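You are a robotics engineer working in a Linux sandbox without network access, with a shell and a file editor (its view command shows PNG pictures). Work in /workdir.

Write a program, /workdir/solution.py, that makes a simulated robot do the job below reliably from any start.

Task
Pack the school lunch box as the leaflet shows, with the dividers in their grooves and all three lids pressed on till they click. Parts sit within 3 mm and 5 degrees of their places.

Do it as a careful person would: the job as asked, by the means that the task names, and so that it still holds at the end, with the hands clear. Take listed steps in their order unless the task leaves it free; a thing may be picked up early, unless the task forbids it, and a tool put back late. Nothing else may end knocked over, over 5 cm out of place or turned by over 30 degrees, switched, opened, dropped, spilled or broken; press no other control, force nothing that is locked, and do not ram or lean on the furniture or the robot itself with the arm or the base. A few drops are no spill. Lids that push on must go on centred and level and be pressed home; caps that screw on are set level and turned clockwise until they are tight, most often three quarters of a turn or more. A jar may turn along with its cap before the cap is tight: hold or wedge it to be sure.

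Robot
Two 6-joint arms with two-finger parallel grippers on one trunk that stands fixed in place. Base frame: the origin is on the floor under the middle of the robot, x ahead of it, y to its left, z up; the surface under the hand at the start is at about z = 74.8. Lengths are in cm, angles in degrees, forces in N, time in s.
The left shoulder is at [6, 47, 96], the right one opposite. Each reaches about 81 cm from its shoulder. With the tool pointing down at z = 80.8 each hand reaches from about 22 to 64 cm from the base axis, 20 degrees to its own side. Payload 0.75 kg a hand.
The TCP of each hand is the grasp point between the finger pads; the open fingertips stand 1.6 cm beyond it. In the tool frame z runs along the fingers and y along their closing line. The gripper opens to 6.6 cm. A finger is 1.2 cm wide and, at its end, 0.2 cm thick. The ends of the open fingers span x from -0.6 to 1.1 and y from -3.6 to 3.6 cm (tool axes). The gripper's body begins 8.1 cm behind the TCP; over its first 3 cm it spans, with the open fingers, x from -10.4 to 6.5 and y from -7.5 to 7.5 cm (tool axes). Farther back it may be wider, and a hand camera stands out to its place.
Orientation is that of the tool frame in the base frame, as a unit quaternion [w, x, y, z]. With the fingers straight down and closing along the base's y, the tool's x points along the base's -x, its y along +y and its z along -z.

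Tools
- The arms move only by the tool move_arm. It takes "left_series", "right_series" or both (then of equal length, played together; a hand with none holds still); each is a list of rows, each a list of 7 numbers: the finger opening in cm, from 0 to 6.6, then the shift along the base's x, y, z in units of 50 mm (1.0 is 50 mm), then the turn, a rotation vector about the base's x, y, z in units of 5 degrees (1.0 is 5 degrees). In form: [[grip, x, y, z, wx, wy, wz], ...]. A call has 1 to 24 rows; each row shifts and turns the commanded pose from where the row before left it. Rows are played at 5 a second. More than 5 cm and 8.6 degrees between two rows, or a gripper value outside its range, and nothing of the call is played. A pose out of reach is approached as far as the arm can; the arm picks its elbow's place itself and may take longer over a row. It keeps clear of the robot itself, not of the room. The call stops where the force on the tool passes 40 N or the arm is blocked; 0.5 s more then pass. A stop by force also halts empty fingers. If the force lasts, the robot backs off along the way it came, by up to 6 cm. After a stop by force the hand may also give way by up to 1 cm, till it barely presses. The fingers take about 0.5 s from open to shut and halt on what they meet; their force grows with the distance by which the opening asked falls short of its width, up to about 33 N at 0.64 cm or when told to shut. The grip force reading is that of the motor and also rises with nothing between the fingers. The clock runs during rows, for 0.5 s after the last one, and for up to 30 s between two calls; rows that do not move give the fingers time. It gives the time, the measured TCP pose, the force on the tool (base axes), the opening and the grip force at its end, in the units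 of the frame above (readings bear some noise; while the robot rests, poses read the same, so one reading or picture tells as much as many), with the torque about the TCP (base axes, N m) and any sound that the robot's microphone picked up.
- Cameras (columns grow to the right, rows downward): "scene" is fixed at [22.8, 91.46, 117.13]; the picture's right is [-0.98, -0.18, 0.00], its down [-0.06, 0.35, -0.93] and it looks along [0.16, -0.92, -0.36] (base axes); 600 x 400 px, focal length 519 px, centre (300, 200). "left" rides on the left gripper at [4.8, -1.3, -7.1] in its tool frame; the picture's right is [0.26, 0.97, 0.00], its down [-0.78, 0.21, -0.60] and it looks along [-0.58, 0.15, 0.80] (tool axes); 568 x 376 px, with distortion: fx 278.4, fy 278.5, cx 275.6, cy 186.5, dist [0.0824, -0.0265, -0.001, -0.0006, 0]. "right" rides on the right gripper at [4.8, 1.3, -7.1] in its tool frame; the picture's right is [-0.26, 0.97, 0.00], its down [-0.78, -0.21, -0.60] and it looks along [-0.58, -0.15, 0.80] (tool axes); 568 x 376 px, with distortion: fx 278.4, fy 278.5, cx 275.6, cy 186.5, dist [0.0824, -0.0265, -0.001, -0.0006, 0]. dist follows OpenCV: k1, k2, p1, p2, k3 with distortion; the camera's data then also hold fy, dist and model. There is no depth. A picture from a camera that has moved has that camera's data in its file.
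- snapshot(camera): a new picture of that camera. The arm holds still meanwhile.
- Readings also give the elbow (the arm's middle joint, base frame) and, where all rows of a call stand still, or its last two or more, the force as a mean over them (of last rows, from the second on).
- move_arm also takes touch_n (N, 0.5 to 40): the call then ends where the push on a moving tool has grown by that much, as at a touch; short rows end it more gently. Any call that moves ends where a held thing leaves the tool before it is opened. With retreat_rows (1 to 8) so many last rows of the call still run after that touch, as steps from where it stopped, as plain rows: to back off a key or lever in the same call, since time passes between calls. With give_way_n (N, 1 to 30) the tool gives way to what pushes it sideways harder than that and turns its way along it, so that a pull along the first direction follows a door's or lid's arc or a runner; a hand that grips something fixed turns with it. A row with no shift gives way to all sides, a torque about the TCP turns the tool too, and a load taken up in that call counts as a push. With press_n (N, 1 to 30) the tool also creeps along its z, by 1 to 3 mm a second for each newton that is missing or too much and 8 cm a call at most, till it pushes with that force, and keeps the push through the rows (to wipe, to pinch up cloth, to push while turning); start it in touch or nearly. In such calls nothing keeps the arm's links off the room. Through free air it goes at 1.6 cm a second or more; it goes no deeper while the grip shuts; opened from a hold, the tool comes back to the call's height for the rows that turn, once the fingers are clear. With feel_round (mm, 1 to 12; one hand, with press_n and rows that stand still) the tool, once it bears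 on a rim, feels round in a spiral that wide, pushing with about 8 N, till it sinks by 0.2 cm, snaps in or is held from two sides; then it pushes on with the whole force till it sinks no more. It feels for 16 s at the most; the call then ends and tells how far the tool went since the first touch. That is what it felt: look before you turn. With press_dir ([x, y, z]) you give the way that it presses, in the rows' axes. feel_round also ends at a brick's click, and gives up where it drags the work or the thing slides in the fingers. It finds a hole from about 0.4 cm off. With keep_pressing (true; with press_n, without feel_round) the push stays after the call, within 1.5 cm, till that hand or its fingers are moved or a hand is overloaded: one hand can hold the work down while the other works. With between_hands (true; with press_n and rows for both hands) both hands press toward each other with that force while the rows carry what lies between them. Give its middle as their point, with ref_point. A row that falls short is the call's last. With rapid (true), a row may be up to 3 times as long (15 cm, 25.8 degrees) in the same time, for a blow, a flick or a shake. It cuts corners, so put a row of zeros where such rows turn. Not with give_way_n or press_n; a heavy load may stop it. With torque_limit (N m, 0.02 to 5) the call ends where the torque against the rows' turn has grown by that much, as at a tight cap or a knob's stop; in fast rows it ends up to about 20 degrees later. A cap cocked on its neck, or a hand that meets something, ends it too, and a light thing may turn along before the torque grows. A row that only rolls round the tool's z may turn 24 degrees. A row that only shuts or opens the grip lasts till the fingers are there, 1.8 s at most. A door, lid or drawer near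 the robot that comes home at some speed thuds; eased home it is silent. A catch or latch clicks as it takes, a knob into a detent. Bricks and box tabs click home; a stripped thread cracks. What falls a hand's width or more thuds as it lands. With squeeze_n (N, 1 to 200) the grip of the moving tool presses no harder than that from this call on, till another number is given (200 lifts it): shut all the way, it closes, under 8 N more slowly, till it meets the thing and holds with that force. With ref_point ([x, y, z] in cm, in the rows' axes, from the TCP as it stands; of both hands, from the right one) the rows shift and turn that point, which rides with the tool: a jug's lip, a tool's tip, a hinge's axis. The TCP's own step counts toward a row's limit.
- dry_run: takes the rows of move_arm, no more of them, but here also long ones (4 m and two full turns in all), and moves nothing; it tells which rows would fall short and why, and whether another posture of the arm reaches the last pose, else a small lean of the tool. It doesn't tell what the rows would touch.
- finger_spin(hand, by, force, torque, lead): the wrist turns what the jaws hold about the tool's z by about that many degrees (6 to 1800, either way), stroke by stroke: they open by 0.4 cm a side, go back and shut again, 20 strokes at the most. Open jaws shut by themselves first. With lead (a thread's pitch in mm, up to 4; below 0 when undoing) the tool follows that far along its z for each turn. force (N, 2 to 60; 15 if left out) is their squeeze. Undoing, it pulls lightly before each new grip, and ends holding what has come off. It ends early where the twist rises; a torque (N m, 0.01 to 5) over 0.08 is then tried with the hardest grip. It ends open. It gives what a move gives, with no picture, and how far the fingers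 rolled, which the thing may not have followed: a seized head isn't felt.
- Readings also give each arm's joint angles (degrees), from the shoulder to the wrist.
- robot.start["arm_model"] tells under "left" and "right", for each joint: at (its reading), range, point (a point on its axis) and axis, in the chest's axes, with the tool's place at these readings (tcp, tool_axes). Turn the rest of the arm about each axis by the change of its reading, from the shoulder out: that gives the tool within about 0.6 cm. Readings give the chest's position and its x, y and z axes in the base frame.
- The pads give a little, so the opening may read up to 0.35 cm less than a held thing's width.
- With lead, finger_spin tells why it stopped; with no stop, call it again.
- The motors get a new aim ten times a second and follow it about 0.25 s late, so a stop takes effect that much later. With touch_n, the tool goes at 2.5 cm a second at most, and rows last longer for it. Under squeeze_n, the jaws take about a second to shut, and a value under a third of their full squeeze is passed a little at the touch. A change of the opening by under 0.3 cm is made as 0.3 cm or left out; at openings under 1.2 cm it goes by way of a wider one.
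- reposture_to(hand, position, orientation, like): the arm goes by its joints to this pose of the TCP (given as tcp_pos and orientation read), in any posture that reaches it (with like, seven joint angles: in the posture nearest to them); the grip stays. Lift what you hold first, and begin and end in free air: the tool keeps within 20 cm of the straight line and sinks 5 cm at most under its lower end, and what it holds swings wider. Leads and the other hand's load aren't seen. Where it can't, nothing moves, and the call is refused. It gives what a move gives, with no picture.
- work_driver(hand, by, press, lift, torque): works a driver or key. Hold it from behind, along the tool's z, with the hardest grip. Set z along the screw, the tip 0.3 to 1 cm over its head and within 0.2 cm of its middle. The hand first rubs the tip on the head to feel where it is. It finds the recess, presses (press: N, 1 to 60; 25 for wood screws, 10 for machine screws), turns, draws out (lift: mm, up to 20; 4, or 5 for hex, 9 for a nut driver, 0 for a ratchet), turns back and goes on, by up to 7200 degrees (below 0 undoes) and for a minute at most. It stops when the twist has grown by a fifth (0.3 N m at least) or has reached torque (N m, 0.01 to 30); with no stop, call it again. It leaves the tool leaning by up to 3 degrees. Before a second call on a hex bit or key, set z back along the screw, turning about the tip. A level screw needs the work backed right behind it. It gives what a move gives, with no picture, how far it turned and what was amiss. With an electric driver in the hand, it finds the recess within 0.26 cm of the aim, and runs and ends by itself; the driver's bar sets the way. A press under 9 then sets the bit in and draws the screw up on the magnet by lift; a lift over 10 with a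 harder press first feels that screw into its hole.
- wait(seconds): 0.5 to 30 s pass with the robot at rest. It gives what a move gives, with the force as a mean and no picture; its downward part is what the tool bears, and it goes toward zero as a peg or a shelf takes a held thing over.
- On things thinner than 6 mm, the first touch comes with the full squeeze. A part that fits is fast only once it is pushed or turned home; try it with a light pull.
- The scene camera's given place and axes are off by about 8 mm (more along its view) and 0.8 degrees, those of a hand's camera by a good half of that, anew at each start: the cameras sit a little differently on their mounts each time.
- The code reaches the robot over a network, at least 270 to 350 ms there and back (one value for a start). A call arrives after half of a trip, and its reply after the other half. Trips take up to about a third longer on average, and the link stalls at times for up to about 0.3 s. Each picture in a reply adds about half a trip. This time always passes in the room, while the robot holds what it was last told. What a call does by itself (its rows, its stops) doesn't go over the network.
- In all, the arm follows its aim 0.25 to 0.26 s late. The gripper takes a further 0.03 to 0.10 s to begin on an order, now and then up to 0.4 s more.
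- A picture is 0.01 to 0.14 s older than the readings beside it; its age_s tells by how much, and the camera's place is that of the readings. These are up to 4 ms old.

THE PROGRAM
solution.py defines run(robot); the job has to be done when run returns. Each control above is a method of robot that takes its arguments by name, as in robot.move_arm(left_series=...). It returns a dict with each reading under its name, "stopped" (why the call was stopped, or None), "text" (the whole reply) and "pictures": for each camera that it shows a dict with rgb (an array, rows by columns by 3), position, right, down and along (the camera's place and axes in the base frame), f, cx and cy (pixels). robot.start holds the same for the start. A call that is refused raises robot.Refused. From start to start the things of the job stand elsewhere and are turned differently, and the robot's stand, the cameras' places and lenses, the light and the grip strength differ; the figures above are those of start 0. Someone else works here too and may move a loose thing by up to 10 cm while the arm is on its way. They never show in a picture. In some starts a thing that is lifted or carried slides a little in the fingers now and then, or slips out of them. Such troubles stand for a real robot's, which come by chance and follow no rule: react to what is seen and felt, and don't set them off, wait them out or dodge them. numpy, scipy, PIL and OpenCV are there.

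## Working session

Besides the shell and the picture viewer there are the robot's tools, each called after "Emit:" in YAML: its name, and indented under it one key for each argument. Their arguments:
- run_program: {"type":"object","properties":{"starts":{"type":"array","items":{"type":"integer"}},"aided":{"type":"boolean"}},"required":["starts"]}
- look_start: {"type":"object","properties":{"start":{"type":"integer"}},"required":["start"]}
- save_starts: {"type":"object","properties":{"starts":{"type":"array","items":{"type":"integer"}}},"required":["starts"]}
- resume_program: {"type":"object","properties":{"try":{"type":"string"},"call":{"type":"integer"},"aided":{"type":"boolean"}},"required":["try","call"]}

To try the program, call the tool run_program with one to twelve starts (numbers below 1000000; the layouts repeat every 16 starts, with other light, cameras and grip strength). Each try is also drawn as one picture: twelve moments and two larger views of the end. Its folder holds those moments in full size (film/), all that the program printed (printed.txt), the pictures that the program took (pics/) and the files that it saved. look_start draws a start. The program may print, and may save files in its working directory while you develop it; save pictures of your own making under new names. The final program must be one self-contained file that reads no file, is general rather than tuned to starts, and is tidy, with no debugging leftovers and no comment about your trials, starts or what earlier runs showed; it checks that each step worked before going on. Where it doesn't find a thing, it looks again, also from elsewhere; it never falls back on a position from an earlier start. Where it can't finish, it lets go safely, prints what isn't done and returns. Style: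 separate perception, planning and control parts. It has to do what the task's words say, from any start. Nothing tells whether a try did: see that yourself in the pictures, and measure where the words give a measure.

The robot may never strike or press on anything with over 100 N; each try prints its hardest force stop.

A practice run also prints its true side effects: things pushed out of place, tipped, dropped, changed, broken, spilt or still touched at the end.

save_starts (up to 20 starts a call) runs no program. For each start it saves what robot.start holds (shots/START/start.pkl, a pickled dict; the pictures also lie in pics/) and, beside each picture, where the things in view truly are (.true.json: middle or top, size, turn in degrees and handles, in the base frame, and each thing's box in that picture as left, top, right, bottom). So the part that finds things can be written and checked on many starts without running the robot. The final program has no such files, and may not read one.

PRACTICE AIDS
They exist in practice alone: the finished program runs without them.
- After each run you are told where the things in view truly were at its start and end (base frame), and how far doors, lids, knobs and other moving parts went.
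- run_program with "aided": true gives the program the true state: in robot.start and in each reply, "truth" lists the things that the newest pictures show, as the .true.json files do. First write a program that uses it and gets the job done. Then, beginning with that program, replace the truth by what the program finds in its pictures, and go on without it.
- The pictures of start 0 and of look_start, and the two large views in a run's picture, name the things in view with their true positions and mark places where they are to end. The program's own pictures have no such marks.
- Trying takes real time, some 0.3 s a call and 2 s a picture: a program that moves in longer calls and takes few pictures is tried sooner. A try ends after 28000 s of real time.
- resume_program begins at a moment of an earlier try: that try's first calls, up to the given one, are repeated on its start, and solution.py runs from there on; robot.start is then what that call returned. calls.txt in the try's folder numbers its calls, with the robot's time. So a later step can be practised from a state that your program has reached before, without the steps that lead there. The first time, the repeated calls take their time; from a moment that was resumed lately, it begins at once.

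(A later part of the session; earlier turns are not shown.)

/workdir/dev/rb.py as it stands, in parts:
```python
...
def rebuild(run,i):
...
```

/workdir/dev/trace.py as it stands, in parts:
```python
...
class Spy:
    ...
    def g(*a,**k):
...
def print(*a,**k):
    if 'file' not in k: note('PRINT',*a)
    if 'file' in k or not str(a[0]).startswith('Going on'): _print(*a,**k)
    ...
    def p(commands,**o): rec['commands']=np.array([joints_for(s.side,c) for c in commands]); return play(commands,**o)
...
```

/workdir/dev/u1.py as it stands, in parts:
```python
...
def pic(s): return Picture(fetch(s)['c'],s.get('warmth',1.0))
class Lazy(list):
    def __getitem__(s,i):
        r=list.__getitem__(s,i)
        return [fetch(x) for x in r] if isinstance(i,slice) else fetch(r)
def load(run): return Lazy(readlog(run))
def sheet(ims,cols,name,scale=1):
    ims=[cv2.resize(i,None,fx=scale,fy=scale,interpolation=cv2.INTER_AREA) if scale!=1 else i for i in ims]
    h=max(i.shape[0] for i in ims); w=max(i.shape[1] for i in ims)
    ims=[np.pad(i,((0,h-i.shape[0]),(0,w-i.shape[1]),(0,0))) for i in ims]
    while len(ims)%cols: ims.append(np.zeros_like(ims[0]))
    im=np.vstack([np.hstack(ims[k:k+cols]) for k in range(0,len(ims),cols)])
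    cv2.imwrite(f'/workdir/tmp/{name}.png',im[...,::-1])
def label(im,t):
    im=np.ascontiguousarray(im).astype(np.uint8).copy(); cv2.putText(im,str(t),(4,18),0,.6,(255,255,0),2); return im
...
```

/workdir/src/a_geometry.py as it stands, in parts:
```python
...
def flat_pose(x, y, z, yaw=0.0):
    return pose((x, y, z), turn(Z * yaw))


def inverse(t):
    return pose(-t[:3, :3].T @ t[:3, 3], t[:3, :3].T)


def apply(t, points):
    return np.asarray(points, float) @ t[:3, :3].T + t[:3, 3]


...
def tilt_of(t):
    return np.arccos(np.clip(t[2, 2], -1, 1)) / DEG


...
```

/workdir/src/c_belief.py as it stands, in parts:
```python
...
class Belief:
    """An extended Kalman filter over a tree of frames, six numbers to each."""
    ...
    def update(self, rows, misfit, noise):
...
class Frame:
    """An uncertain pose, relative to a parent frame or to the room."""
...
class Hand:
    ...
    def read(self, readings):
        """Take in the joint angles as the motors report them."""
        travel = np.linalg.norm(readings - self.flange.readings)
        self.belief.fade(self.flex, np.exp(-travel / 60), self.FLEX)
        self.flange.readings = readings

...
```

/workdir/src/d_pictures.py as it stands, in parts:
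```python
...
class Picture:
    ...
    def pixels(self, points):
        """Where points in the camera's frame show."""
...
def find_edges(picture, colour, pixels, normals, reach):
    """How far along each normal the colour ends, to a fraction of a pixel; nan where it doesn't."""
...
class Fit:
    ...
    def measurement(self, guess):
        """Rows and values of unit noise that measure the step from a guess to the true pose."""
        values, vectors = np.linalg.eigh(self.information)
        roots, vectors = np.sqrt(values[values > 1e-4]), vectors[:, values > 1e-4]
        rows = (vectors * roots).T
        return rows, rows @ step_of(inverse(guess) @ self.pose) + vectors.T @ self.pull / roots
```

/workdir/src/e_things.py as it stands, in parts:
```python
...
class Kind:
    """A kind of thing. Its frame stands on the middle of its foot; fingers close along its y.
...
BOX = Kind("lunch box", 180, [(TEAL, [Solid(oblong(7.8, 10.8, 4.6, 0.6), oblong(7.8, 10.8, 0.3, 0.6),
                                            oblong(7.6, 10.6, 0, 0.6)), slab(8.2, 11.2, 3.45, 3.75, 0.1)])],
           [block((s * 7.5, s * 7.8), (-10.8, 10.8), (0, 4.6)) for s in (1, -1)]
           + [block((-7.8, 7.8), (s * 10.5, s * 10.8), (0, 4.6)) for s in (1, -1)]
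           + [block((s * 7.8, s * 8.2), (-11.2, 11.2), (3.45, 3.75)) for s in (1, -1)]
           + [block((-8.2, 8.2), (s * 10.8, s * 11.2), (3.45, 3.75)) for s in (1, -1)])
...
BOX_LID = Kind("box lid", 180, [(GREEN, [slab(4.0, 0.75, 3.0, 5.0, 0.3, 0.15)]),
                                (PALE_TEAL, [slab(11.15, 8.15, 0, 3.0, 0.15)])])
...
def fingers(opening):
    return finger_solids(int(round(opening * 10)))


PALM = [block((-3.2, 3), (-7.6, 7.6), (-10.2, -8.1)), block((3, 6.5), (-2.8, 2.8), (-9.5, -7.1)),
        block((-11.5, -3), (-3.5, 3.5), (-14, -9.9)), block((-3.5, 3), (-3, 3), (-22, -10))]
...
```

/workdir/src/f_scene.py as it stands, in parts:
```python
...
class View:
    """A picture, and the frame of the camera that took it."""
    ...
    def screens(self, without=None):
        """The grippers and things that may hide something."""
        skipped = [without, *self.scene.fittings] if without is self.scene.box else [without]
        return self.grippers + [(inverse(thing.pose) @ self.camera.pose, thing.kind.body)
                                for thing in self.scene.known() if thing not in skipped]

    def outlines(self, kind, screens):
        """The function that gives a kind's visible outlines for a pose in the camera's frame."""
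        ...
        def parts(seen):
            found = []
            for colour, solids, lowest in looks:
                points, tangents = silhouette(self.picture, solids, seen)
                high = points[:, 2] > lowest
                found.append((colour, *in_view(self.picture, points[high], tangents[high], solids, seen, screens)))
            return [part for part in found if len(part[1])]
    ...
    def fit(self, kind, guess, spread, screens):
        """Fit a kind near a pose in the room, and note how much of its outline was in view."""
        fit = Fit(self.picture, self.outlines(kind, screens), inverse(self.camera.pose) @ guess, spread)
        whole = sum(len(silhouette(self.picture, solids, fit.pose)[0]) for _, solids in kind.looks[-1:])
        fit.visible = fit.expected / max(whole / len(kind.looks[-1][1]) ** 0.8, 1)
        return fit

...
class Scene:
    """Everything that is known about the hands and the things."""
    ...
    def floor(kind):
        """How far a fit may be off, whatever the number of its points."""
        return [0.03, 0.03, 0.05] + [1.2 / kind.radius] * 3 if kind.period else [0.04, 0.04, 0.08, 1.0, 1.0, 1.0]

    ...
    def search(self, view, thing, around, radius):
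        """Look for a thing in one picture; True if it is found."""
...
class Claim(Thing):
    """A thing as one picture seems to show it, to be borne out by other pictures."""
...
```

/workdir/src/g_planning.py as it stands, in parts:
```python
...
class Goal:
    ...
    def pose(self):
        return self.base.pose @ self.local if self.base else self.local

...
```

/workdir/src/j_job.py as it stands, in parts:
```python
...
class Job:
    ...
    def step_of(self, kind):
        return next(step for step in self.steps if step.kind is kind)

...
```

```bash
cd /workdir && cat src/e_things.py src/h_control.py
```

```text
# =============================================================================
# Perception: what the things and the grippers look like
# =============================================================================
TABLE = 74.8
BOX_FLOOR = 0.33
MAT_HEIGHT = 1.2
MAT_HALF = (14.5, 13.5)
POT_LID_SEAT = 4.47
BOX_LID_SEAT = 3.9

TEAL = Colour((150, 165, 198, 207), (0.12, 0.28), (8, 20))
BLUE_TO_GREEN = 1.09  # in the box's teal, under white light
PALE_TEAL = Colour((142, 160, 205, 215), (0.08, 0.18), (8, 20))
BLUE = Colour((194, 203, 228, 240), (0.15, 0.35), (20, 40))
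PURPLE = Colour((232, 248, 300, 325), (0.1, 0.3), (8, 20))
YELLOW = Colour((34, 43, 64, 72), (0.15, 0.35), (25, 50))
GREEN = Colour((56, 64, 105, 130), (0.15, 0.35), (15, 30))
ORANGE = Colour((12, 20, 50, 58), (0.35, 0.65), (40, 110))
CREAM = Colour((15, 28, 66, 80), (-1, 0, 0.35, 0.6), (70, 150))
CRUST = Colour((26, 33, 50, 58), (-1, 0, 0.72, 0.9), (35, 70))
BROWN = Colour((-50, -35, 18, 28), (0.12, 0.3), (0, 5, 130, 230))
WOOD = Colour((8, 16, 38, 46), (0.25, 0.4), (15, 30))
GREY = Colour((-200, -190, 190, 200), (-1, 0, 0.2, 0.38), (10, 25))
BLACK = Colour((-200, -190, 190, 200), (-1, 0, 1, 2), (-1, 0, 70, 130))


def bread(hsv):
    """A soft test for bread, which is cream in the light and brownish in the shade."""
    return np.maximum(CREAM(hsv), CRUST(hsv))


def pale_on_blue(hsv):
    """A soft test for thin marks that are paler than the blue round them."""
    white = hsv[..., 2] * (1 - hsv[..., 1])
    ground = cv2.morphologyEx(white, cv2.MORPH_OPEN, np.ones((9, 9)))
    return np.interp((white - ground) / (ground + 10), [0.1, 0.3], [0, 1]) * BLUE(hsv)


class Kind:
    """A kind of thing. Its frame stands on the middle of its foot; fingers close along its y.

    It looks the same after a turn by its period, and a round thing has the period 0.
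    Only so much of its outline counts as lies above the height from which on it is lit."""

    def __init__(self, name, period, looks, body=None, soft=False, lit=-np.inf):
        self.name, self.period, self.looks, self.soft, self.lit = name, period, looks, soft, lit
        self.body = body or [solid for _, solids in looks for solid in solids]
        self.shaded = self
        self.wire = np.vstack([solid.wire() for solid in self.body])
        self.height = self.wire[:, 2].max()
        self.radius = np.linalg.norm(self.wire[:, :2], axis=1).max()
        self.foot = self.wire[self.wire[:, 2] < 0.3]

    def in_shade(self, lit, looks=None):
        """Note what to go by in the shade of the box."""
        self.shaded = Kind(self.name, self.period, looks or self.looks, self.body, lit=lit)
        return self


@functools.lru_cache(maxsize=None)
def squashed(kind, millimetres):
    """A soft kind as it looks between the fingers."""
    scale = np.array([1, min(millimetres / 20 / kind.wire[:, 1].max(), 1), 1])
    return Kind(kind.name, kind.period, [(colour, [Solid(solid.corners * scale) for solid in solids])
                                         for colour, solids in kind.looks])


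def oval(radius, half_height, centre, lowest):
    """The profile of an ellipsoid, from a latitude up."""
    angles = np.linspace(lowest, 88, int((90 - lowest) / 12) + 2) * DEG
    return list(zip(radius * np.cos(angles), centre + half_height * np.sin(angles)))


def pot_kinds(name, colour):
    """A snack pot, its lid, and the two as one."""
    cup = lathe((2.15, 0), (2.3, 0.15), (2.53, 4.0))
    collar = lathe((2.67, 3.95), (2.77, 4.1), (2.56, 4.9), (2.46, 5.0))
    lid, lid_on = [lathe((2.83, z), (2.85, z + 1.09), (2.74, z + 1.2)) for z in (0, POT_LID_SEAT)]
    return (Kind(f"{name} pot", 0, [(colour, [cup, collar])]).in_shade(3.9),
            Kind(f"{name} pot lid", 0, [(colour, [lid])]),
            Kind(f"closed {name} pot", 0, [(colour, [cup, collar, lid_on])]).in_shade(3.9))


BOX = Kind("lunch box", 180, [(TEAL, [Solid(oblong(7.8, 10.8, 4.6, 0.6), oblong(7.8, 10.8, 0.3, 0.6),
                                            oblong(7.6, 10.6, 0, 0.6)), slab(8.2, 11.2, 3.45, 3.75, 0.1)])],
           [block((s * 7.5, s * 7.8), (-10.8, 10.8), (0, 4.6)) for s in (1, -1)]
           + [block((-7.8, 7.8), (s * 10.5, s * 10.8), (0, 4.6)) for s in (1, -1)]
           + [block((s * 7.8, s * 8.2), (-11.2, 11.2), (3.45, 3.75)) for s in (1, -1)]
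           + [block((-8.2, 8.2), (s * 10.8, s * 11.2), (3.45, 3.75)) for s in (1, -1)])
MAT = Kind("mat", 180, [(GREY, [slab(*MAT_HALF, 0, MAT_HEIGHT, 1.0, 0.1)])])
LONG_DIVIDER = Kind("long divider", 360, [(GREEN, [slab(7.45, 0.15, 0, 4.1), block((-0.5, 0.5), (0, 0.65), (0, 3.9))])])
SHORT_DIVIDER = Kind("short divider", 180, [(ORANGE, [slab(3.3, 0.15, 0, 4.1)])])
FREEZER_BLOCK = Kind("freezer block", 180, [(BLUE, [slab(6.8, 2.7, 0, 1.55, 0.5, 0.25)])]).in_shade(0, [
    (pale_on_blue, [block((x - 0.18, x + 0.18), (-2, 2), (1.55, 1.6)) for x in 1.3 * np.arange(-4, 5)]),
    (BLUE, [slab(6.8, 2.7, 1.05, 1.55, 0.5, 0.24)])])
SANDWICH = Kind("sandwich", 180, [(bread, [slab(3.1, 2.6, 0, 2.7, 0.3, 0.1)])], soft=True)
PURPLE_POT, PURPLE_LID, CLOSED_PURPLE_POT = pot_kinds("purple", PURPLE)
YELLOW_POT, YELLOW_LID, CLOSED_YELLOW_POT = pot_kinds("yellow", YELLOW)
MUFFIN = Kind("muffin", 0, [(BROWN, [lathe((1.85, 0), (2.55, 2.8)), lathe((2.4, 2.55), *oval(2.7, 1.7, 2.95, 0))])],
              soft=True).in_shade(2.7, [(BROWN, [lathe((2.4, 2.8), *oval(2.72, 1.7, 3.2, 0))])])
SATSUMA = Kind("satsuma", 0, [(ORANGE, [lathe(*oval(2.7, 2.25, 1.9, -57.5))])],
               soft=True).in_shade(2.0, [(ORANGE, [lathe(*oval(2.7, 2.25, 2.25, -57.5))])])
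BOX_LID = Kind("box lid", 180, [(GREEN, [slab(4.0, 0.75, 3.0, 5.0, 0.3, 0.15)]),
                                (PALE_TEAL, [slab(11.15, 8.15, 0, 3.0, 0.15)])])

DIVIDERS = (LONG_DIVIDER, SHORT_DIVIDER)
LIDS = (PURPLE_LID, YELLOW_LID, BOX_LID)

FINGERTIP = np.array([0.45, 0.0, 1.6])


@functools.lru_cache(maxsize=None)
def finger_solids(millimetres):
    blade = [(0.96, 0, 1.6), (-0.07, 0, 1.6), (0.96, 0.07, 1.6), (-0.07, 0.07, 1.6),
             (-2.39, 0.59, -5.5), (2.45, 0.5, -5.5), (2.1, 2.35, -3.9), (-1.9, 2.35, -3.9)]
    root = list(itertools.product((-2, 3.05), (0.1, 2.9), (-5.15, -7.5))) + [(2.1, 2.9, -4.3), (2.1, 0.1, -4.3)]
    return [Solid((np.array(part) + Y * millimetres / 20) * [1, sign, 1]) for part in (blade, root) for sign in (1, -1)]


def fingers(opening):
    return finger_solids(int(round(opening * 10)))


PALM = [block((-3.2, 3), (-7.6, 7.6), (-10.2, -8.1)), block((3, 6.5), (-2.8, 2.8), (-9.5, -7.1)),
        block((-11.5, -3), (-3.5, 3.5), (-14, -9.9)), block((-3.5, 3), (-3, 3), (-22, -10))]


def finger_edges(opening):
    """Points on those edges of the fingers that the hand's own camera sees sharply, and their directions."""
    corners = np.array([(0.96, 0, 1.6), (-0.07, 0, 1.6), (-1.57, 0.38, -3), (0.96, 0.07, 1.6), (1.91, 1.96, -3)])
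    points, tangents = [], []
    for sign in (1, -1):
        placed = (corners + Y * opening / 2) * [1, sign, 1]
        for a, b, shares in [(0, 1, np.linspace(0.25, 0.75, 8)), (1, 2, np.linspace(0.05, 0.8, 24)),
                             (4, 3, np.linspace(0.45, 0.95, 20))]:
            points += [placed[a] + share * (placed[b] - placed[a]) for share in shares]
            tangents += [sign * (placed[a] - placed[b])] * len(shares)
    return np.array(points), np.array(tangents)


# =============================================================================
# Control: moving the arms
# =============================================================================
class Joints:
    """Sag and friction of an arm's soft joints, learnt from where the arm comes to rest."""
    STIFFNESS = np.array([2.0, 4.4, 3.9, 0.6, 1.2, 0.25])  # N m a degree
    FRICTION = np.array([0.19, 1.0, 0.38, 0.25, 0.35, 0.33])  # degrees by which a joint trails
    STILL = np.array([0.05, 0.08, 0.12, 0.12, 0.12, 0.2])  # a smaller turn isn't asked for

    def __init__(self):
        self.terms = np.c_[[0, -0.1, 0.25, 0, 0, 0], self.FRICTION]
        self.spread = np.array([np.diag([0.5 * f, 0.15 * f]) ** 2 for f in self.FRICTION])

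    @staticmethod
    def loading(angles):
        """How the arm's weight adds to each joint's sag, and by what factor it changes its friction."""
        _, points, axes = chain("left", angles)
        load = np.linalg.norm((points[3] + 8 * axes[5] - points[0])[:2]) / 50
        return np.array([0, 1.7 * load, 0, 0, 0, 0]), np.array([1, 0.28 + 0.9 * load, 1, 1, 1, 1])

    def aim(self, angles, senses):
        """The command under which joints that turn in those senses arrive at those angles."""
        sag, factors = self.loading(angles)
        return angles - sag - self.terms[:, 0] + self.terms[:, 1] * factors * senses

    def learn(self, angles, misses, senses, travel):
        factors = self.loading(angles)[1]
        for j, friction in enumerate(self.FRICTION):
            self.spread[j] += np.diag([0.03 + 0.15 * friction * min(travel / 40, 1), 0.01 * friction]) ** 2
            if senses[j]:
                row = np.array([1, -senses[j] * factors[j]])
                gain = self.spread[j] @ row / (row @ self.spread[j] @ row + 0.13 ** 2)
                self.terms[j] += gain * np.clip(misses[j], -0.5, 0.5)
                self.spread[j] -= np.outer(gain, row @ self.spread[j])


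def paced(costs):
    """Where along a path each row ends, if a row may cost one: gentle at both ends."""
    total = max(costs.sum(), 1e-6)
    count = int(total) + 3
    rows = np.arange(count)
    speeds = np.minimum(np.minimum((rows + 1) / 2, 0.15 * 2.0 ** (count - 1 - rows)), 1)
    while speeds.sum() < total:
        speeds = np.insert(speeds, len(speeds) // 2, 1)
    marks = np.cumsum(speeds) / speeds.sum() * total
    return np.interp(marks, np.r_[0, np.cumsum(costs)], np.arange(len(costs) + 1))


class Arm:
    """Moves one hand along true poses."""

    def __init__(self, robot, hand):
        self.robot, self.hand, self.side = robot, hand, hand.side
        self.joints = Joints()
        self.grip, self.adrift, self.clicks, self.mounts = OPEN, False, 0, []
        self.read(robot.start)
        self.command = tool_at(self.side, self.joints.aim(hand.flange.readings, 0))

    @property
    def pose(self):
        return self.hand.tool.pose

    def read(self, reply):
        """The joint angles come rounded; the tool's place refines them."""
        self.reply = reply
        self.clicks += bool(re.search(r"heard:.*(snap|click)", reply["text"]))
        mirror = -1 if self.side == "left" else 1
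        angles = np.array(reply[self.side + "_joint angles"])[[0, 1, 3, 4, 5, 6]] * [mirror, 1, 1, mirror, 1, mirror]
        place = tool_at(self.side, angles)[:3, 3]
        self.hand.read(angles + np.linalg.pinv(lever_arms(self.side, angles, place), 0.1)
                       @ (reply[self.side + "_tcp_pos"] - place))
        self.hand.opening = reply[self.side + "_gripper_width"]

    def read_camera(self, picture):
        """A picture's place tells the joint angles finely, once the first few have shown how it rides on the tool."""
        nominal = camera_mount(self.side)
        if len(self.mounts) < 10:
            self.mounts.append(step_of(inverse(tool_at(self.side, self.hand.flange.readings) @ nominal) @ picture.given))
        self.hand.read(joints_for(self.side, picture.given @ inverse(nominal @ nudge(np.mean(self.mounts, 0)))))

    def play(self, commands, **options):
        """Send commanded poses as rows; tells why they were stopped, if so."""
        rows = []
        for command in commands:
            shift = command[:3, 3] - self.command[:3, 3]
            rotation = turn_vector(command[:3, :3] @ self.command[:3, :3].T)
            count = int(max(np.linalg.norm(shift) / 4.8, np.linalg.norm(rotation) / 8.4)) + 1
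            rows += [[float(self.grip), *map(float, np.r_[shift, rotation] / 5 / count)]] * count
            self.command = command
        for part in np.array_split(np.array(rows), (len(rows) + 23) // 24):
            self.read(self.robot.move_arm(**{self.side + "_series": part.tolist()}, **options))
            stopped = self.reply["stopped"] or ("out of reach" if "hand out of reach" in self.reply["text"] else None)
            if stopped:
                return self.lose_command(stopped)
        return None

    def lose_command(self, reason):
        """The arm isn't where it was sent, so its commanded pose is only roughly known."""
        self.command, self.adrift = tool_at(self.side, self.hand.flange.readings), True
        return reason

    def follow(self, path, pace=3.5, free=True, **options):
        """Go along close true poses by so many cm a row, making up for sag and friction."""
        start = self.hand.flange.readings
        joints = np.array([self.hand.readings_for(tool) for tool in path])
        steps = np.array([gap(a, b) for a, b in zip(path, path[1:])])
        costs = np.max([steps[:, 0] / pace, steps[:, 1] / (2.2 * pace),
                        np.abs(np.diff(joints, axis=0)).max(1) / (3 * pace)], axis=0)
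        anchor, senses, commands = start.copy(), np.zeros(6), []
        for at in paced(costs):
            angles = np.array([np.interp(at, np.arange(len(path)), joint) for joint in joints.T])
            moving = np.abs(angles - anchor) > Joints.STILL
            senses[moving], anchor[moving] = np.sign(angles - anchor)[moving], angles[moving]
            commands.append(tool_at(self.side, self.joints.aim(angles, senses)))
        commands += [commands[-1]] * 2 + [tool_at(self.side, self.joints.aim(angles, 0))]
        stopped = self.play(commands, **options)
        if free and not stopped:
            if not self.adrift and gap(self.pose, path[-1])[0] > 1.7:
                self.adrift = True
                return "it fell short"
            misses = self.hand.flange.readings - angles
            self.joints.learn(angles, misses, senses * (not self.adrift), np.linalg.norm(angles - start))
        return stopped

    def go(self, target, pace=1.0, **options):
        return self.follow(line(self.pose, target), pace, **options)

    def push(self, force):
        """Press straight down with about that force, and let up again."""
        angles = self.hand.flange.readings
        torques = -lever_arms(self.side, angles, tool_at(self.side, angles)[:3, 3])[2] / DEG / 100
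        resting = self.joints.aim(angles, 0)
        loaded = self.joints.aim(angles, np.clip(torques * 20, -1, 1)) + force * torques / Joints.STIFFNESS
        shares = [0.25, 0.5, 0.7, 0.85, 1, 1, 1, 1]
        stopped = self.play([tool_at(self.side, resting + share * (loaded - resting)) for share in shares])
        self.play([tool_at(self.side, self.joints.aim(self.hand.flange.readings, 0))] * 2)
        return stopped

    def anchor(self):
        """Put the commanded pose at a known place again, as is needed after a stop."""
        command = tool_at(self.side, self.joints.aim(self.hand.flange.readings, 0))
        vector = turn_vector(command[:3, :3]) * DEG
        angle = np.linalg.norm(vector)
        try:
            self.read(self.robot.reposture_to(
                hand=self.side, position=command[:3, 3].tolist(), like=self.reply[self.side + "_joint angles"],
                orientation=np.r_[np.cos(angle / 2), np.sin(angle / 2) * vector / angle].tolist()))
        except self.robot.Refused:
            return
        self.command, self.adrift = command, bool(self.reply["stopped"])

    def set_grip(self, opening, rows=3, **options):
        self.grip = opening
        return self.play([self.command] * rows, **options)
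```

```bash
cd /workdir && cat dev/rb.py; echo ------; cat dev/x7.py; echo -----; cat dev/u1.py; grep -h "INSPECT box lid" runs/02[01]_*/notes.txt | sed 's/  */ /g' | cut -c1-150
```

```text
exec(open('/workdir/dev/u1.py').read())
import re
class R:
    start=pickle.load(open('/workdir/shots/0/start.pkl','rb')); Refused=KeyError
def rebuild(run,i):
    L=load(run); s=L[i]
    job=Job(R); sc=job.scene
    for t,(n,P,k) in zip(sc.things,s['things']): t.kind,t.local,t.sightings=KINDS[n],P,k
    for m,P in zip(sc.mats,s['mats']): m.local,m.sightings=P,1
    sc.near_edge,sc.far_edge=map(float,re.findall(r'mats True edges (\S+) (\S+)',open(f'/workdir/runs/{run}/notes.txt').read())[-1])
    for t in sc.parts:
        if t.sightings and (np.abs(apply(inverse(sc.box.pose),t.place)[:2])<(8,11)).all() and t.place[2]<80: t.parent,t.local=sc.box,inverse(sc.box.pose)@t.local
    for k,(T,o) in s['tools'].items(): sc.hands[k].flange.readings=joints_for(k,T); sc.hands[k].opening=o
    job.tray=sc.mats[0]
    return job,sc,L
------
exec(open('/workdir/dev/rb.py').read())
ims=[]
for a in sys.argv[1:]:
    run,i=a.split(':'); run=run[:3]+'_start'+run[4:]; i=int(i)
    job,sc,L=rebuild(run,i); s=L[i]; p=pic(s)
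    for t in sc.parts:
        if t.kind in DIVIDERS and t.parent and t.local[2,3]<.5: sc.fix(t,t.local)
    cam=Frame(Belief(),None,s['cam'],np.zeros(6)); v=View(sc,p,cam)
    v.grippers=[(inverse(T)@s['cam'],fingers(o)+PALM*(k!=s['side'])) for k,(T,o) in s['tools'].items()]
    o=[]
    for sp in ([.12,.12,.12,.4,.4,.4],np.hypot([.1,.1,.1,.4,.4,.4],sc.FLAT)):
        f=v.fit(BOX,sc.box.pose,np.diag(sp)**2,v.screens(sc.box))
        o.append(f"{f.matched}/{f.expected} v{f.visible:.2f} {step_of(inverse(sc.box.pose)@cam.pose@f.pose)[[0,1,5]].round(1)}")
    n=list.__getitem__(L,i+1)['things'][0][1]
    print(a,*o,'actual',step_of(inverse(sc.box.pose)@n)[[0,1,5]].round(1),'err before',(sc.box.place[:2]-s['truth']['teal lunch box'][0]['centre'][:2]).round(1))
    im=cv2.resize((255*(p.rgb/255)**.65).astype(np.uint8),None,fx=1.5,fy=1.5)
    for colour,pts,px,nm in v.outlines(BOX,v.screens(sc.box))(f.pose):
        e=find_edges(p,colour,px,nm,3)
        for x,d in zip(px,e): cv2.circle(im,tuple(((x+.5)*1.5).astype(int).tolist()),1,(0,255,0) if abs(d)<1.5 else (255,0,0),-1)
    c=np.clip((p.pixels(apply(f.pose,np.array([[0,0,2.]])))[0]*1.5).astype(int)-(230,165),0,(852-460,564-330))
    ims.append(label(im[c[1]:c[1]+330,c[0]:c[0]+460],a))
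sheet(ims,4,'a')
-----
exec(open('/workdir/dev/an.py').read())
import glob
def readlog(run):
    d=f'/workdir/runs/{run}'
    if os.path.exists(d+'/log.pkl'): return pickle.load(open(d+'/log.pkl','rb'))
    L=[]; fs=sorted(glob.glob(d+'/pics/*.png'),key=lambda f:int(os.path.basename(f).split('_')[0]))[3:]
    with open(d+'/log.pkls','rb') as f:
        while f.peek(1): L.append(pickle.load(f)); L[-1]['file']=fs[len(L)-1] if len(L)<=len(fs) else None
    return L
def fetch(s):
    r=s['c']['rgb']
    if r is None: s['c']['rgb']=np.ascontiguousarray(cv2.imread(s['file'])[...,::-1])
    elif r.ndim<3: s['c']['rgb']=cv2.imdecode(r,1)
    return s
def pic(s): return Picture(fetch(s)['c'],s.get('warmth',1.0))
class Lazy(list):
    def __getitem__(s,i):
        r=list.__getitem__(s,i)
        return [fetch(x) for x in r] if isinstance(i,slice) else fetch(r)
def load(run): return Lazy(readlog(run))
def sheet(ims,cols,name,scale=1):
    ims=[cv2.resize(i,None,fx=scale,fy=scale,interpolation=cv2.INTER_AREA) if scale!=1 else i for i in ims]
    h=max(i.shape[0] for i in ims); w=max(i.shape[1] for i in ims)
    ims=[np.pad(i,((0,h-i.shape[0]),(0,w-i.shape[1]),(0,0))) for i in ims]
    while len(ims)%cols: ims.append(np.zeros_like(ims[0]))
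    im=np.vstack([np.hstack(ims[k:k+cols]) for k in range(0,len(ims),cols)])
    cv2.imwrite(f'/workdir/tmp/{name}.png',im[...,::-1])
def label(im,t):
    im=np.ascontiguousarray(im).astype(np.uint8).copy(); cv2.putText(im,str(t),(4,18),0,.6,(255,255,0),2); return im
def wires(s,im=None,kinds=None):
    p=pic(s); im=(s['c']['rgb'] if im is None else im).copy()
    K={k.name:k for k in globals().values() if isinstance(k,Kind)}
    for n,P,k in s['things']:
        if k and (kinds is None or n in kinds):
            a=apply(inverse(s['cam'])@P,K[n].wire); a=a[a[:,2]>1]
            for x in p.pixels(a[::3]):
                if abs(x).max()<2000: cv2.circle(im,tuple(np.round(x).astype(int).tolist()),0,(255,0,0),-1)
    return im
KINDS={k.name:k for k in list(globals().values()) if isinstance(k,Kind)}
NAMES={'lunch box':'teal lunch box','sandwich':'sandwich quarter','purple pot':'purple snack pot','yellow pot':'yellow snack pot','muffin':'chocolate muffin','box lid':'lunch box lid'}
class FakeHand: pass
def parts_of(s,idx,P=None):
    n,Q,_=s['things'][idx]; P=Q if P is None else P; p=pic(s)
    bodies=[(t,fingers(o)+(PALM if k!=s['side'] else [])) for k,(t,o) in s['tools'].items()]
    bodies+=[(q,KINDS[m].body) for j,(m,q,k) in enumerate(s['things']) if k and j!=idx and m!='mat']
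    screens=[(inverse(a)@s['cam'],b) for a,b in bodies]
    return p,View(None,p,None).outlines(KINDS[n],screens)(inverse(s['cam'])@P)
 551 1970 INSPECT box lid true [-0. -0. 6.4] foot 3.9 y-88 t0 est [ 0.03 -0.16 6.34] y-89.8 t1.0
 569 2019 INSPECT box lid true [-0. -0. 6.3] foot 3.8 y-88 t0 est [-0.03 -0.06 6.24] y-89.8 t1.0
 514 1879 INSPECT box lid true [0. 0. 6.4] foot 3.9 y-90 t0 est [0.19 0.08 6.42] y-90.0 t0.2
 534 1934 INSPECT box lid true [0. 0. 6.3] foot 3.8 y-90 t0 est [ 0.12 -0.01 6.28] y-89.9 t0.2
 685 2290 INSPECT box lid true [-0. -0.1 6.4] foot 3.9 y-89 t0 est [ 0.01 -0. 6.44] y-89.8 t1.2
 705 2342 INSPECT box lid true [-0. -0. 6.3] foot 3.8 y-89 t0 est [ 0.04 -0.16 6.42] y-89.8 t1.0
 622 2141 INSPECT box lid true [0. 0. 6.4] foot 3.9 y-89 t0 est [0. 0.11 6.47] y-89.8 t0.2
 638 2187 INSPECT box lid true [0. 0. 6.3] foot 3.8 y-89 t0 est [-0.03 0.17 6.36] y-89.8 t0.3
 688 2321 INSPECT box lid true [ 0. -0.3 6.7] foot 3.9 y-90 t2 est [-0.18 -0.28 6.49] y90.4 t1.8
 704 2367 INSPECT box lid true [0. 0. 6.3] foot 3.8 y-90 t0 est [-0.44 -0.44 6.41] y91.8 t2.3
 552 2050 INSPECT box lid true [0. 0. 6.4] foot 3.9 y-90 t0 est [ 0.14 -0.02 6.35] y-89.8 t0.3
 567 2093 INSPECT box lid true [0. 0. 6.3] foot 3.8 y-90 t0 est [ 0.11 -0.07 6.27] y-89.7 t0.7
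 537 1958 INSPECT box lid true [0. 0. 6.4] foot 3.9 y-89 t0 est [-0.05 -0.07 6.41] y-89.6 t0.3
 552 2002 INSPECT box lid true [0. 0. 6.3] foot 3.8 y-89 t0 est [-0.07 -0.1 6.27] y-89.6 t0.2
 660 2283 INSPECT box lid true [ 0.6 -0.01 6.7 ] foot 3.8 y-89 t3 est [0.52 0.12 6.63] y-89.4 t2.1
 682 2358 INSPECT box lid true [-0. 0. 6.4] foot 3.9 y-88 t0 est [-0.03 0.09 6.39] y90.2 t0.6
 700 2407 INSPECT box lid true [0. 0. 6.3] foot 3.8 y-88 t0 est [-0.06 0.01 6.26] y90.3 t0.7
 601 2049 INSPECT box lid true [0. 0. 6.4] foot 3.9 y-89 t0 est [-0.12 -0.1 6.47] y-90.1 t0.2
 619 2096 INSPECT box lid true [0. 0. 6.3] foot 3.8 y-89 t0 est [-0.16 -0.12 6.41] y-90.1 t0.2
 692 2301 INSPECT box lid true [-0. 0. 6.4] foot 3.9 y-87 t0 est [-0.01 0.05 6.4 ] y-89.9 t0.3
 710 2348 INSPECT box lid true [0. 0. 6.3] foot 3.8 y-88 t0 est [-0.06 -0.02 6.28] y-89.9 t0.3
 591 1928 INSPECT box lid true [0. 0. 6.4] foot 3.9 y-90 t0 est [-0.09 -0.1 6.39] y-89.8 t1.1
 606 1970 INSPECT box lid true [0. 0. 6.3] foot 3.8 y-90 t0 est [-0.1 -0.11 6.28] y-89.8 t1.6
 681 2257 INSPECT box lid true [0. 0. 6.4] foot 3.9 y-90 t0 est [ 0.02 -0. 6.47] y-90.0 t0.2
 698 2303 INSPECT box lid true [0. 0. 6.3] foot 3.8 y-90 t0 est [-0. 0.04 6.36] y-90.0 t0.2
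 605 1966 INSPECT box lid true [-0. 0. 6.4] foot 3.9 y-89 t0 est [0.06 0.1 6.45] y-90.0 t0.5
 624 2015 INSPECT box lid true [0. 0. 6.3] foot 3.8 y-89 t0 est [-0.01 0.2 6.38] y-90.0 t0.4
 558 2049 INSPECT box lid true [0. 0. 6.4] foot 3.9 y-90 t0 est [ 0.1 -0. 6.36] y-89.8 t0.4
 577 2101 INSPECT box lid true [0. 0. 6.3] foot 3.8 y-90 t0 est [ 0.01 -0.14 6.24] y-89.9 t0.4
 570 1982 INSPECT box lid true [0.1 0. 6.4] foot 3.9 y-90 t0 est [-0.06 0.02 6.48] y-90.1 t0.7
 588 2030 INSPECT box lid true [0. 0. 6.3] foot 3.8 y-90 t0 est [-0.1 -0.01 6.44] y-90.1 t0.5
 559 1944 INSPECT box lid true [-0.1 -0. 6.4] foot 3.9 y-91 t0 est [-0.02 -0.11 6.42] y-89.8 t0.2
 577 1993 INSPECT box lid true [0. 0. 6.3] foot 3.8 y-91 t0 est [-0.05 -0.07 6.33] y-89.9 t0.3
 877 2740 INSPECT box lid true [0. 0. 6.4] foot 3.9 y-91 t0 est [-0.15 -0.4 6.48] y-89.7 t2.2
 904 2826 INSPECT box lid true [0. 0. 6.4] foot 3.9 y-92 t0 est [-0.27 -0.31 6.53] y-90.0 t2.4
 928 2905 INSPECT box lid true [0. 0. 6.4] foot 3.9 y-92 t0 est [ 0.08 -0.34 6.55] y90.3 t2.2
 953 2990 INSPECT box lid true [ 0. -0. 6.4] foot 3.9 y-92 t0 est [-0.16 -0.37 6.48] y-89.4 t2.3
1082 3376 INSPECT box lid true [ 0. -0.1 6.4] foot 3.9 y-92 t0 est [-0.3 -0.31 6.46] y89.8 t2.3
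1106 3456 INSPECT box lid true [0. 0. 6.4] foot 3.9 y-91 t0 est [-0.3 -0.33 6.5 ] y-90.1 t2.4
1133 3547 INSPECT box lid true [0. 0. 6.4] foot 3.9 y-91 t0 est [-0.42 -0.22 6.5 ] y-90.0 t2.3
1156 3626 INSPECT box lid true [0. 0. 6.4] foot 3.9 y-91 t0 est [-0.18 -0.38 6.38] y90.0 t1.5
1340 4198 INSPECT box lid true [-0. -0. 6.4] foot 3.9 y-91 t0 est [-0.35 -0.3 6.49] y-89.9 t1.8
 532 1867 INSPECT box lid true [0.1 0. 6.4] foot 3.9 y-90 t0 est [ 0.1 -0.02 6.46] y-90.0 t0.3
 549 1913 INSPECT box lid true [0. 0. 6.3] foot 3.8 y-90 t0 est [ 0.18 -0.1 6.23] y-90.2 t0.2
```

```bash
cd /workdir && cat > dev/y1.py <<'E'
exec(open('/workdir/dev/rb.py').read())
# lid on the box: pictures with the outline at the nominal seat (left) and fitted
ims=[]
for a in sys.argv[1:]:
    run,call=a.split(':'); run=run[:3]+'_start'+run[4:]; call=int(call)
    L=load(run); idx=[i for i in range(len(L)) if call-9<list.__getitem__(L,i)['call']<=call and list.__getitem__(L,i)['tools'][list.__getitem__(L,i)['side']][1]>6][-3:]
    for i in idx:
        job,sc,L=rebuild(run,i); s=L[i]; p=pic(s); lid=sc.parts[-1]
        cam=Frame(Belief(),None,s['cam'],np.zeros(6)); v=View(sc,p,cam)
        v.grippers=[(inverse(T)@s['cam'],fingers(o)+PALM*(k!=s['side'])) for k,(T,o) in s['tools'].items()]
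        fb=v.fit(BOX,sc.box.pose,np.diag([.15,.15,.12,.4,.4,.4])**2,v.screens(sc.box))
        seat=sc.box.pose@flat_pose(0,0,3.9,90)
        f=v.fit(BOX_LID,seat,np.diag([.2,.2,.2,1,1,1.])**2,v.screens(lid))
        print(a,i,s['side'],'box',fb.matched,fb.expected,'%.2f'%fb.visible,step_of(inverse(sc.box.pose)@cam.pose@fb.pose).round(2),'lid',f.matched,f.expected,step_of(inverse(seat)@cam.pose@f.pose).round(2))
        k=2.2; im=cv2.resize((255*(p.rgb/255)**.7).astype(np.uint8),None,fx=k,fy=k,interpolation=cv2.INTER_CUBIC)
        for colour,pts,px,nm in v.outlines(BOX_LID,v.screens(lid))(f.pose):
            e=find_edges(p,colour,px,nm,3)
            for x,d in zip(px,e): cv2.circle(im,tuple(((x+.5)*k).astype(int).tolist()),1,(0,255,0) if abs(d)<1.5 else (255,0,0),-1)
        c=np.clip((p.pixels(apply(f.pose,np.array([[0,0,1.]])))[0]*k).astype(int)-(350,270),0,(int(568*k)-700,int(376*k)-540))
        ims.append(label(im[c[1]:c[1]+540,c[0]:c[0]+700],f'{a} {i}'))
sheet(ims[:4],2,'a')
E
python3 dev/y1.py 021_140:877 021_140:904
```

```text
021_140:877 373 left box 0 0 0.00 [ 0. -0.  0.  0.  0.  0.] lid 198 219 [-0.08 -0.03  0.05  0.8  -1.6   0.47]
021_140:877 374 right box 55 67 0.37 [ 0.22  0.02  0.05  0.02  0.08 -0.14] lid 150 186 [-0.44 -0.01  0.08 -0.16  0.3  -0.25]
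021_140:904 385 left box 0 0 0.00 [ 0. -0.  0.  0.  0.  0.] lid 193 222 [ 0.04  0.1   0.13  0.54 -1.69 -0.05]
021_140:904 386 right box 30 40 0.22 [ 0.18 -0.    0.03  0.07  0.06 -0.23] lid 143 185 [-0.49  0.13  0.03 -0.33  0.12 -0.67]
```

View /workdir/tmp/a.png

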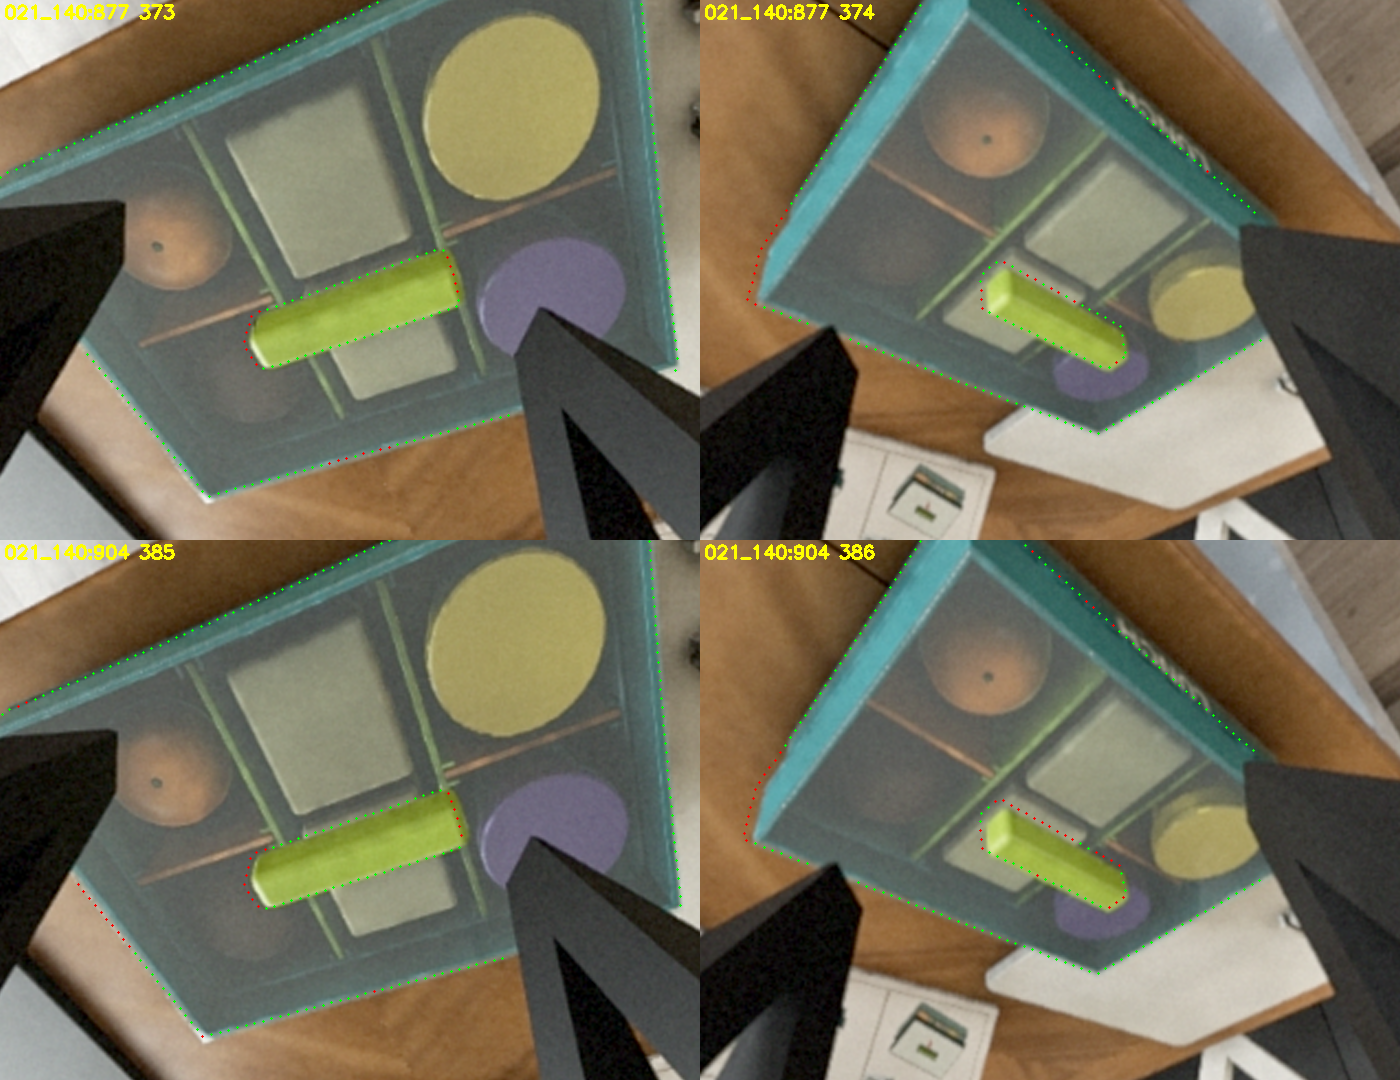

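```bash
cd /workdir && cat > dev/y2.py <<'E'
exec(open('/workdir/dev/rb.py').read())
import collections
V={'now':BOX_LID,'top':Kind('l',180,BOX_LID.looks,BOX_LID.body,lit=2.0),'top1':Kind('l',180,BOX_LID.looks,BOX_LID.body,lit=0.5)}
rows=collections.defaultdict(list)
for d in sorted(sum([glob.glob(f'/workdir/runs/{a}*') for a in sys.argv[1:]],[])):
    run=d[14:]; L=load(run); raw=lambda i:list.__getitem__(L,i); ls=open(d+'/notes.txt').read().split('\n'); last=0
    for l in ls:
        if 'LETGO box lid' in l or 'push' in l: last=int(l.split()[0])
        if 'INSPECT box lid' not in l: continue
        call=int(l.split()[0]); idx=[i for i in range(len(L)) if last<raw(i)['call']<=call]
        m=re.search(r'true \[(.*?)\] foot \S+ y\S+ t(\d+)',l); tr=np.array(m[1].split(),float); tt=int(m[2])
        if np.abs(tr[:2]).max()>2 or not idx: continue
        out=[]
        for name,K in V.items():
            c=None; sh=[]
            for i in idx:
                job,sc,_=rebuild(run,i) if name=='now' else cache[i]
                if name=='now': cache={**(cache if i!=idx[0] else {}),i:(job,sc,None)}
                s=L[i]; p=pic(s); lid=sc.parts[-1]
                cam=Frame(Belief(),None,s['cam'],np.zeros(6)); v=View(sc,p,cam)
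                v.grippers=[(inverse(T)@s['cam'],fingers(o)+PALM*(k!=s['side'])) for k,(T,o) in s['tools'].items()]
                if c is None: B=sc.box.pose; seat=B@flat_pose(0,0,3.9,90); c=Claim(K,seat,np.array([.25,.25,.2,1.2,1.2,1.2]))
                blur=np.diag([.12,.12,.1,.35,.35,.35])**2
                f=v.fit(K,c.pose,c.belief.covariance+blur,v.screens(lid))
                if f.share<.8:
                    w=v.fit(K,c.pose,c.belief.covariance+blur+np.diag(Scene.FLAT)**2,v.screens(lid))
                    if w.matched>f.matched/.8+4: f=w
                sh.append(f.share)
                if f.share>.55:
                    r,val=f.measurement(inverse(cam.pose)@c.pose); c.belief.update(r,val,np.eye(len(val))+r@(blur+np.diag(np.square(Scene.floor(K))))@r.T)
            P=inverse(B)@c.pose; mid=apply(P,Z*2.5)
            rows[name].append((*(mid-tr),tilt_of(P),tt,mid[2]-6.4,np.mean(sh)))
            out.append(f'{name} {mid.round(2)} t{tilt_of(P):.1f} s{np.mean(sh):.2f}')
        for i in idx: raw(i)['c']['rgb']=None
        if tt or max(r[-1][3] for r in rows.values())>1.1: print(run[:3],run[9:],call,tr,tt,'|',*out,flush=True)
for k,r in rows.items():
    r=np.array(r); g=r[r[:,4]==0]
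    print(k,len(g),'xy %.2f 90%% %.2f'%(np.linalg.norm(g[:,:2],axis=1).mean(),np.percentile(np.linalg.norm(g[:,:2],axis=1),90)),'z %.2f sd %.2f'%(g[:,2].mean(),g[:,2].std()),'tilt %.2f 90%% %.2f max %.2f'%(g[:,3].mean(),np.percentile(g[:,3],90),g[:,3].max()),'share %.2f'%g[:,-1].mean())
E
(timeout 560 python3 dev/y2.py 021 > tmp/o1.txt 2>&1 &); timeout 560 python3 dev/y2.py 020 019 > tmp/o2.txt 2>&1; sleep 5; cat tmp/o1.txt tmp/o2.txt | sed 's/  */ /g'
```

```text
021 140 877 [0. 0. 6.4] 0 | now [ 0.01 -0.29 6.51] t2.1 s0.80 top [ 0.31 -0.02 6.21] t0.4 s0.97 top1 [ 0.31 -0.01 6.21] t0.4 s0.97
021 140 904 [0. 0. 6.4] 0 | now [-0.13 -0.2 6.54] t2.3 s0.81 top [0.21 0.11 6.21] t0.4 s0.96 top1 [0.21 0.11 6.21] t0.4 s0.97
021 140 928 [0. 0. 6.4] 0 | now [-0.02 -0.47 6.51] t1.8 s0.83 top [ 0.29 -0.18 6.22] t0.4 s0.97 top1 [ 0.3 -0.17 6.22] t0.4 s0.97
021 140 953 [ 0. -0. 6.4] 0 | now [ 0.02 -0.36 6.52] t2.2 s0.79 top [ 0.35 -0.07 6.21] t0.4 s0.98 top1 [ 0.35 -0.07 6.21] t0.4 s0.98
021 140 1082 [ 0. -0.1 6.4] 0 | now [-0.06 -0.47 6.52] t2.3 s0.78 top [ 0.26 -0.18 6.21] t0.4 s0.96 top1 [ 0.26 -0.18 6.21] t0.4 s0.96
021 140 1106 [0. 0. 6.4] 0 | now [-0.12 -0.42 6.52] t2.2 s0.80 top [ 0.19 -0.13 6.21] t0.4 s0.97 top1 [ 0.19 -0.13 6.21] t0.4 s0.97
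021 140 1133 [0. 0. 6.4] 0 | now [-0.11 -0.29 6.52] t2.1 s0.77 top [ 0.22 -0.07 6.22] t0.5 s0.95 top1 [ 0.22 -0.05 6.21] t0.5 s0.97
021 140 1156 [0. 0. 6.4] 0 | now [-0.07 -0.44 6.5 ] t1.6 s0.81 top [ 0.25 -0.23 6.21] t0.4 s0.96 top1 [ 0.25 -0.23 6.21] t0.4 s0.97
021 140 1340 [-0. -0. 6.4] 0 | now [-0.15 -0.25 6.54] t1.6 s0.80 top [ 0.18 -0.04 6.2 ] t0.5 s0.98 top1 [ 0.18 -0.03 6.21] t0.5 s0.98
now 23 xy 0.26 90% 0.46 z 0.07 sd 0.06 tilt 1.06 90% 2.23 max 2.31 share 0.88
top 23 xy 0.21 90% 0.35 z -0.12 sd 0.08 tilt 0.39 90% 0.52 max 0.61 share 0.96
top1 23 xy 0.21 90% 0.35 z -0.12 sd 0.08 tilt 0.39 90% 0.51 max 0.61 share 0.97
019 76 654 [0.3 0.01 6.8 ] 2 | now [-0.12 -0.18 6.5 ] t0.8 s0.77 top [ 0.28 -0.07 6.48] t2.0 s0.97 top1 [ 0.28 -0.1 6.48] t1.9 s0.96
019 95 609 [0.3 0. 6.8] 2 | now [0.24 0.01 6.66] t2.3 s0.94 top [0.39 0.07 6.5 ] t1.2 s0.92 top1 [0.39 0.07 6.5 ] t1.2 s0.92
020 106 685 [-0. -0.1 6.4] 0 | now [0.03 0.01 6.44] t1.1 s0.85 top [0.17 0.03 6.25] t0.1 s0.93 top1 [0.17 0.03 6.25] t0.1 s0.93
020 108 688 [ 0. -0.3 6.7] 2 | now [-0.18 -0.14 6.45] t1.7 s0.79 top [0.03 0.05 6.34] t1.3 s0.97 top1 [0.03 0.04 6.34] t1.4 s0.95
020 108 704 [0. 0. 6.3] 0 | now [-0.21 -0.19 6.23] t1.3 s0.81 top [-0.06 0.05 6.09] t0.1 s0.99 top1 [-0.06 0. 6.09] t0.2 s0.96
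020 120 660 [ 0.6 -0.01 6.7 ] 3 | now [0.18 0.18 6.74] t1.3 s0.83 top [0.41 0.21 6.67] t2.1 s0.96 top1 [0.41 0.21 6.67] t2.1 s0.96
now 36 xy 0.19 90% 0.31 z 0.02 sd 0.06 tilt 0.49 90% 0.94 max 1.28 share 0.94
top 36 xy 0.16 90% 0.29 z -0.07 sd 0.07 tilt 0.40 90% 0.72 max 0.80 share 0.96
top1 36 xy 0.15 90% 0.29 z -0.06 sd 0.07 tilt 0.39 90% 0.72 max 0.80 share 0.96
```

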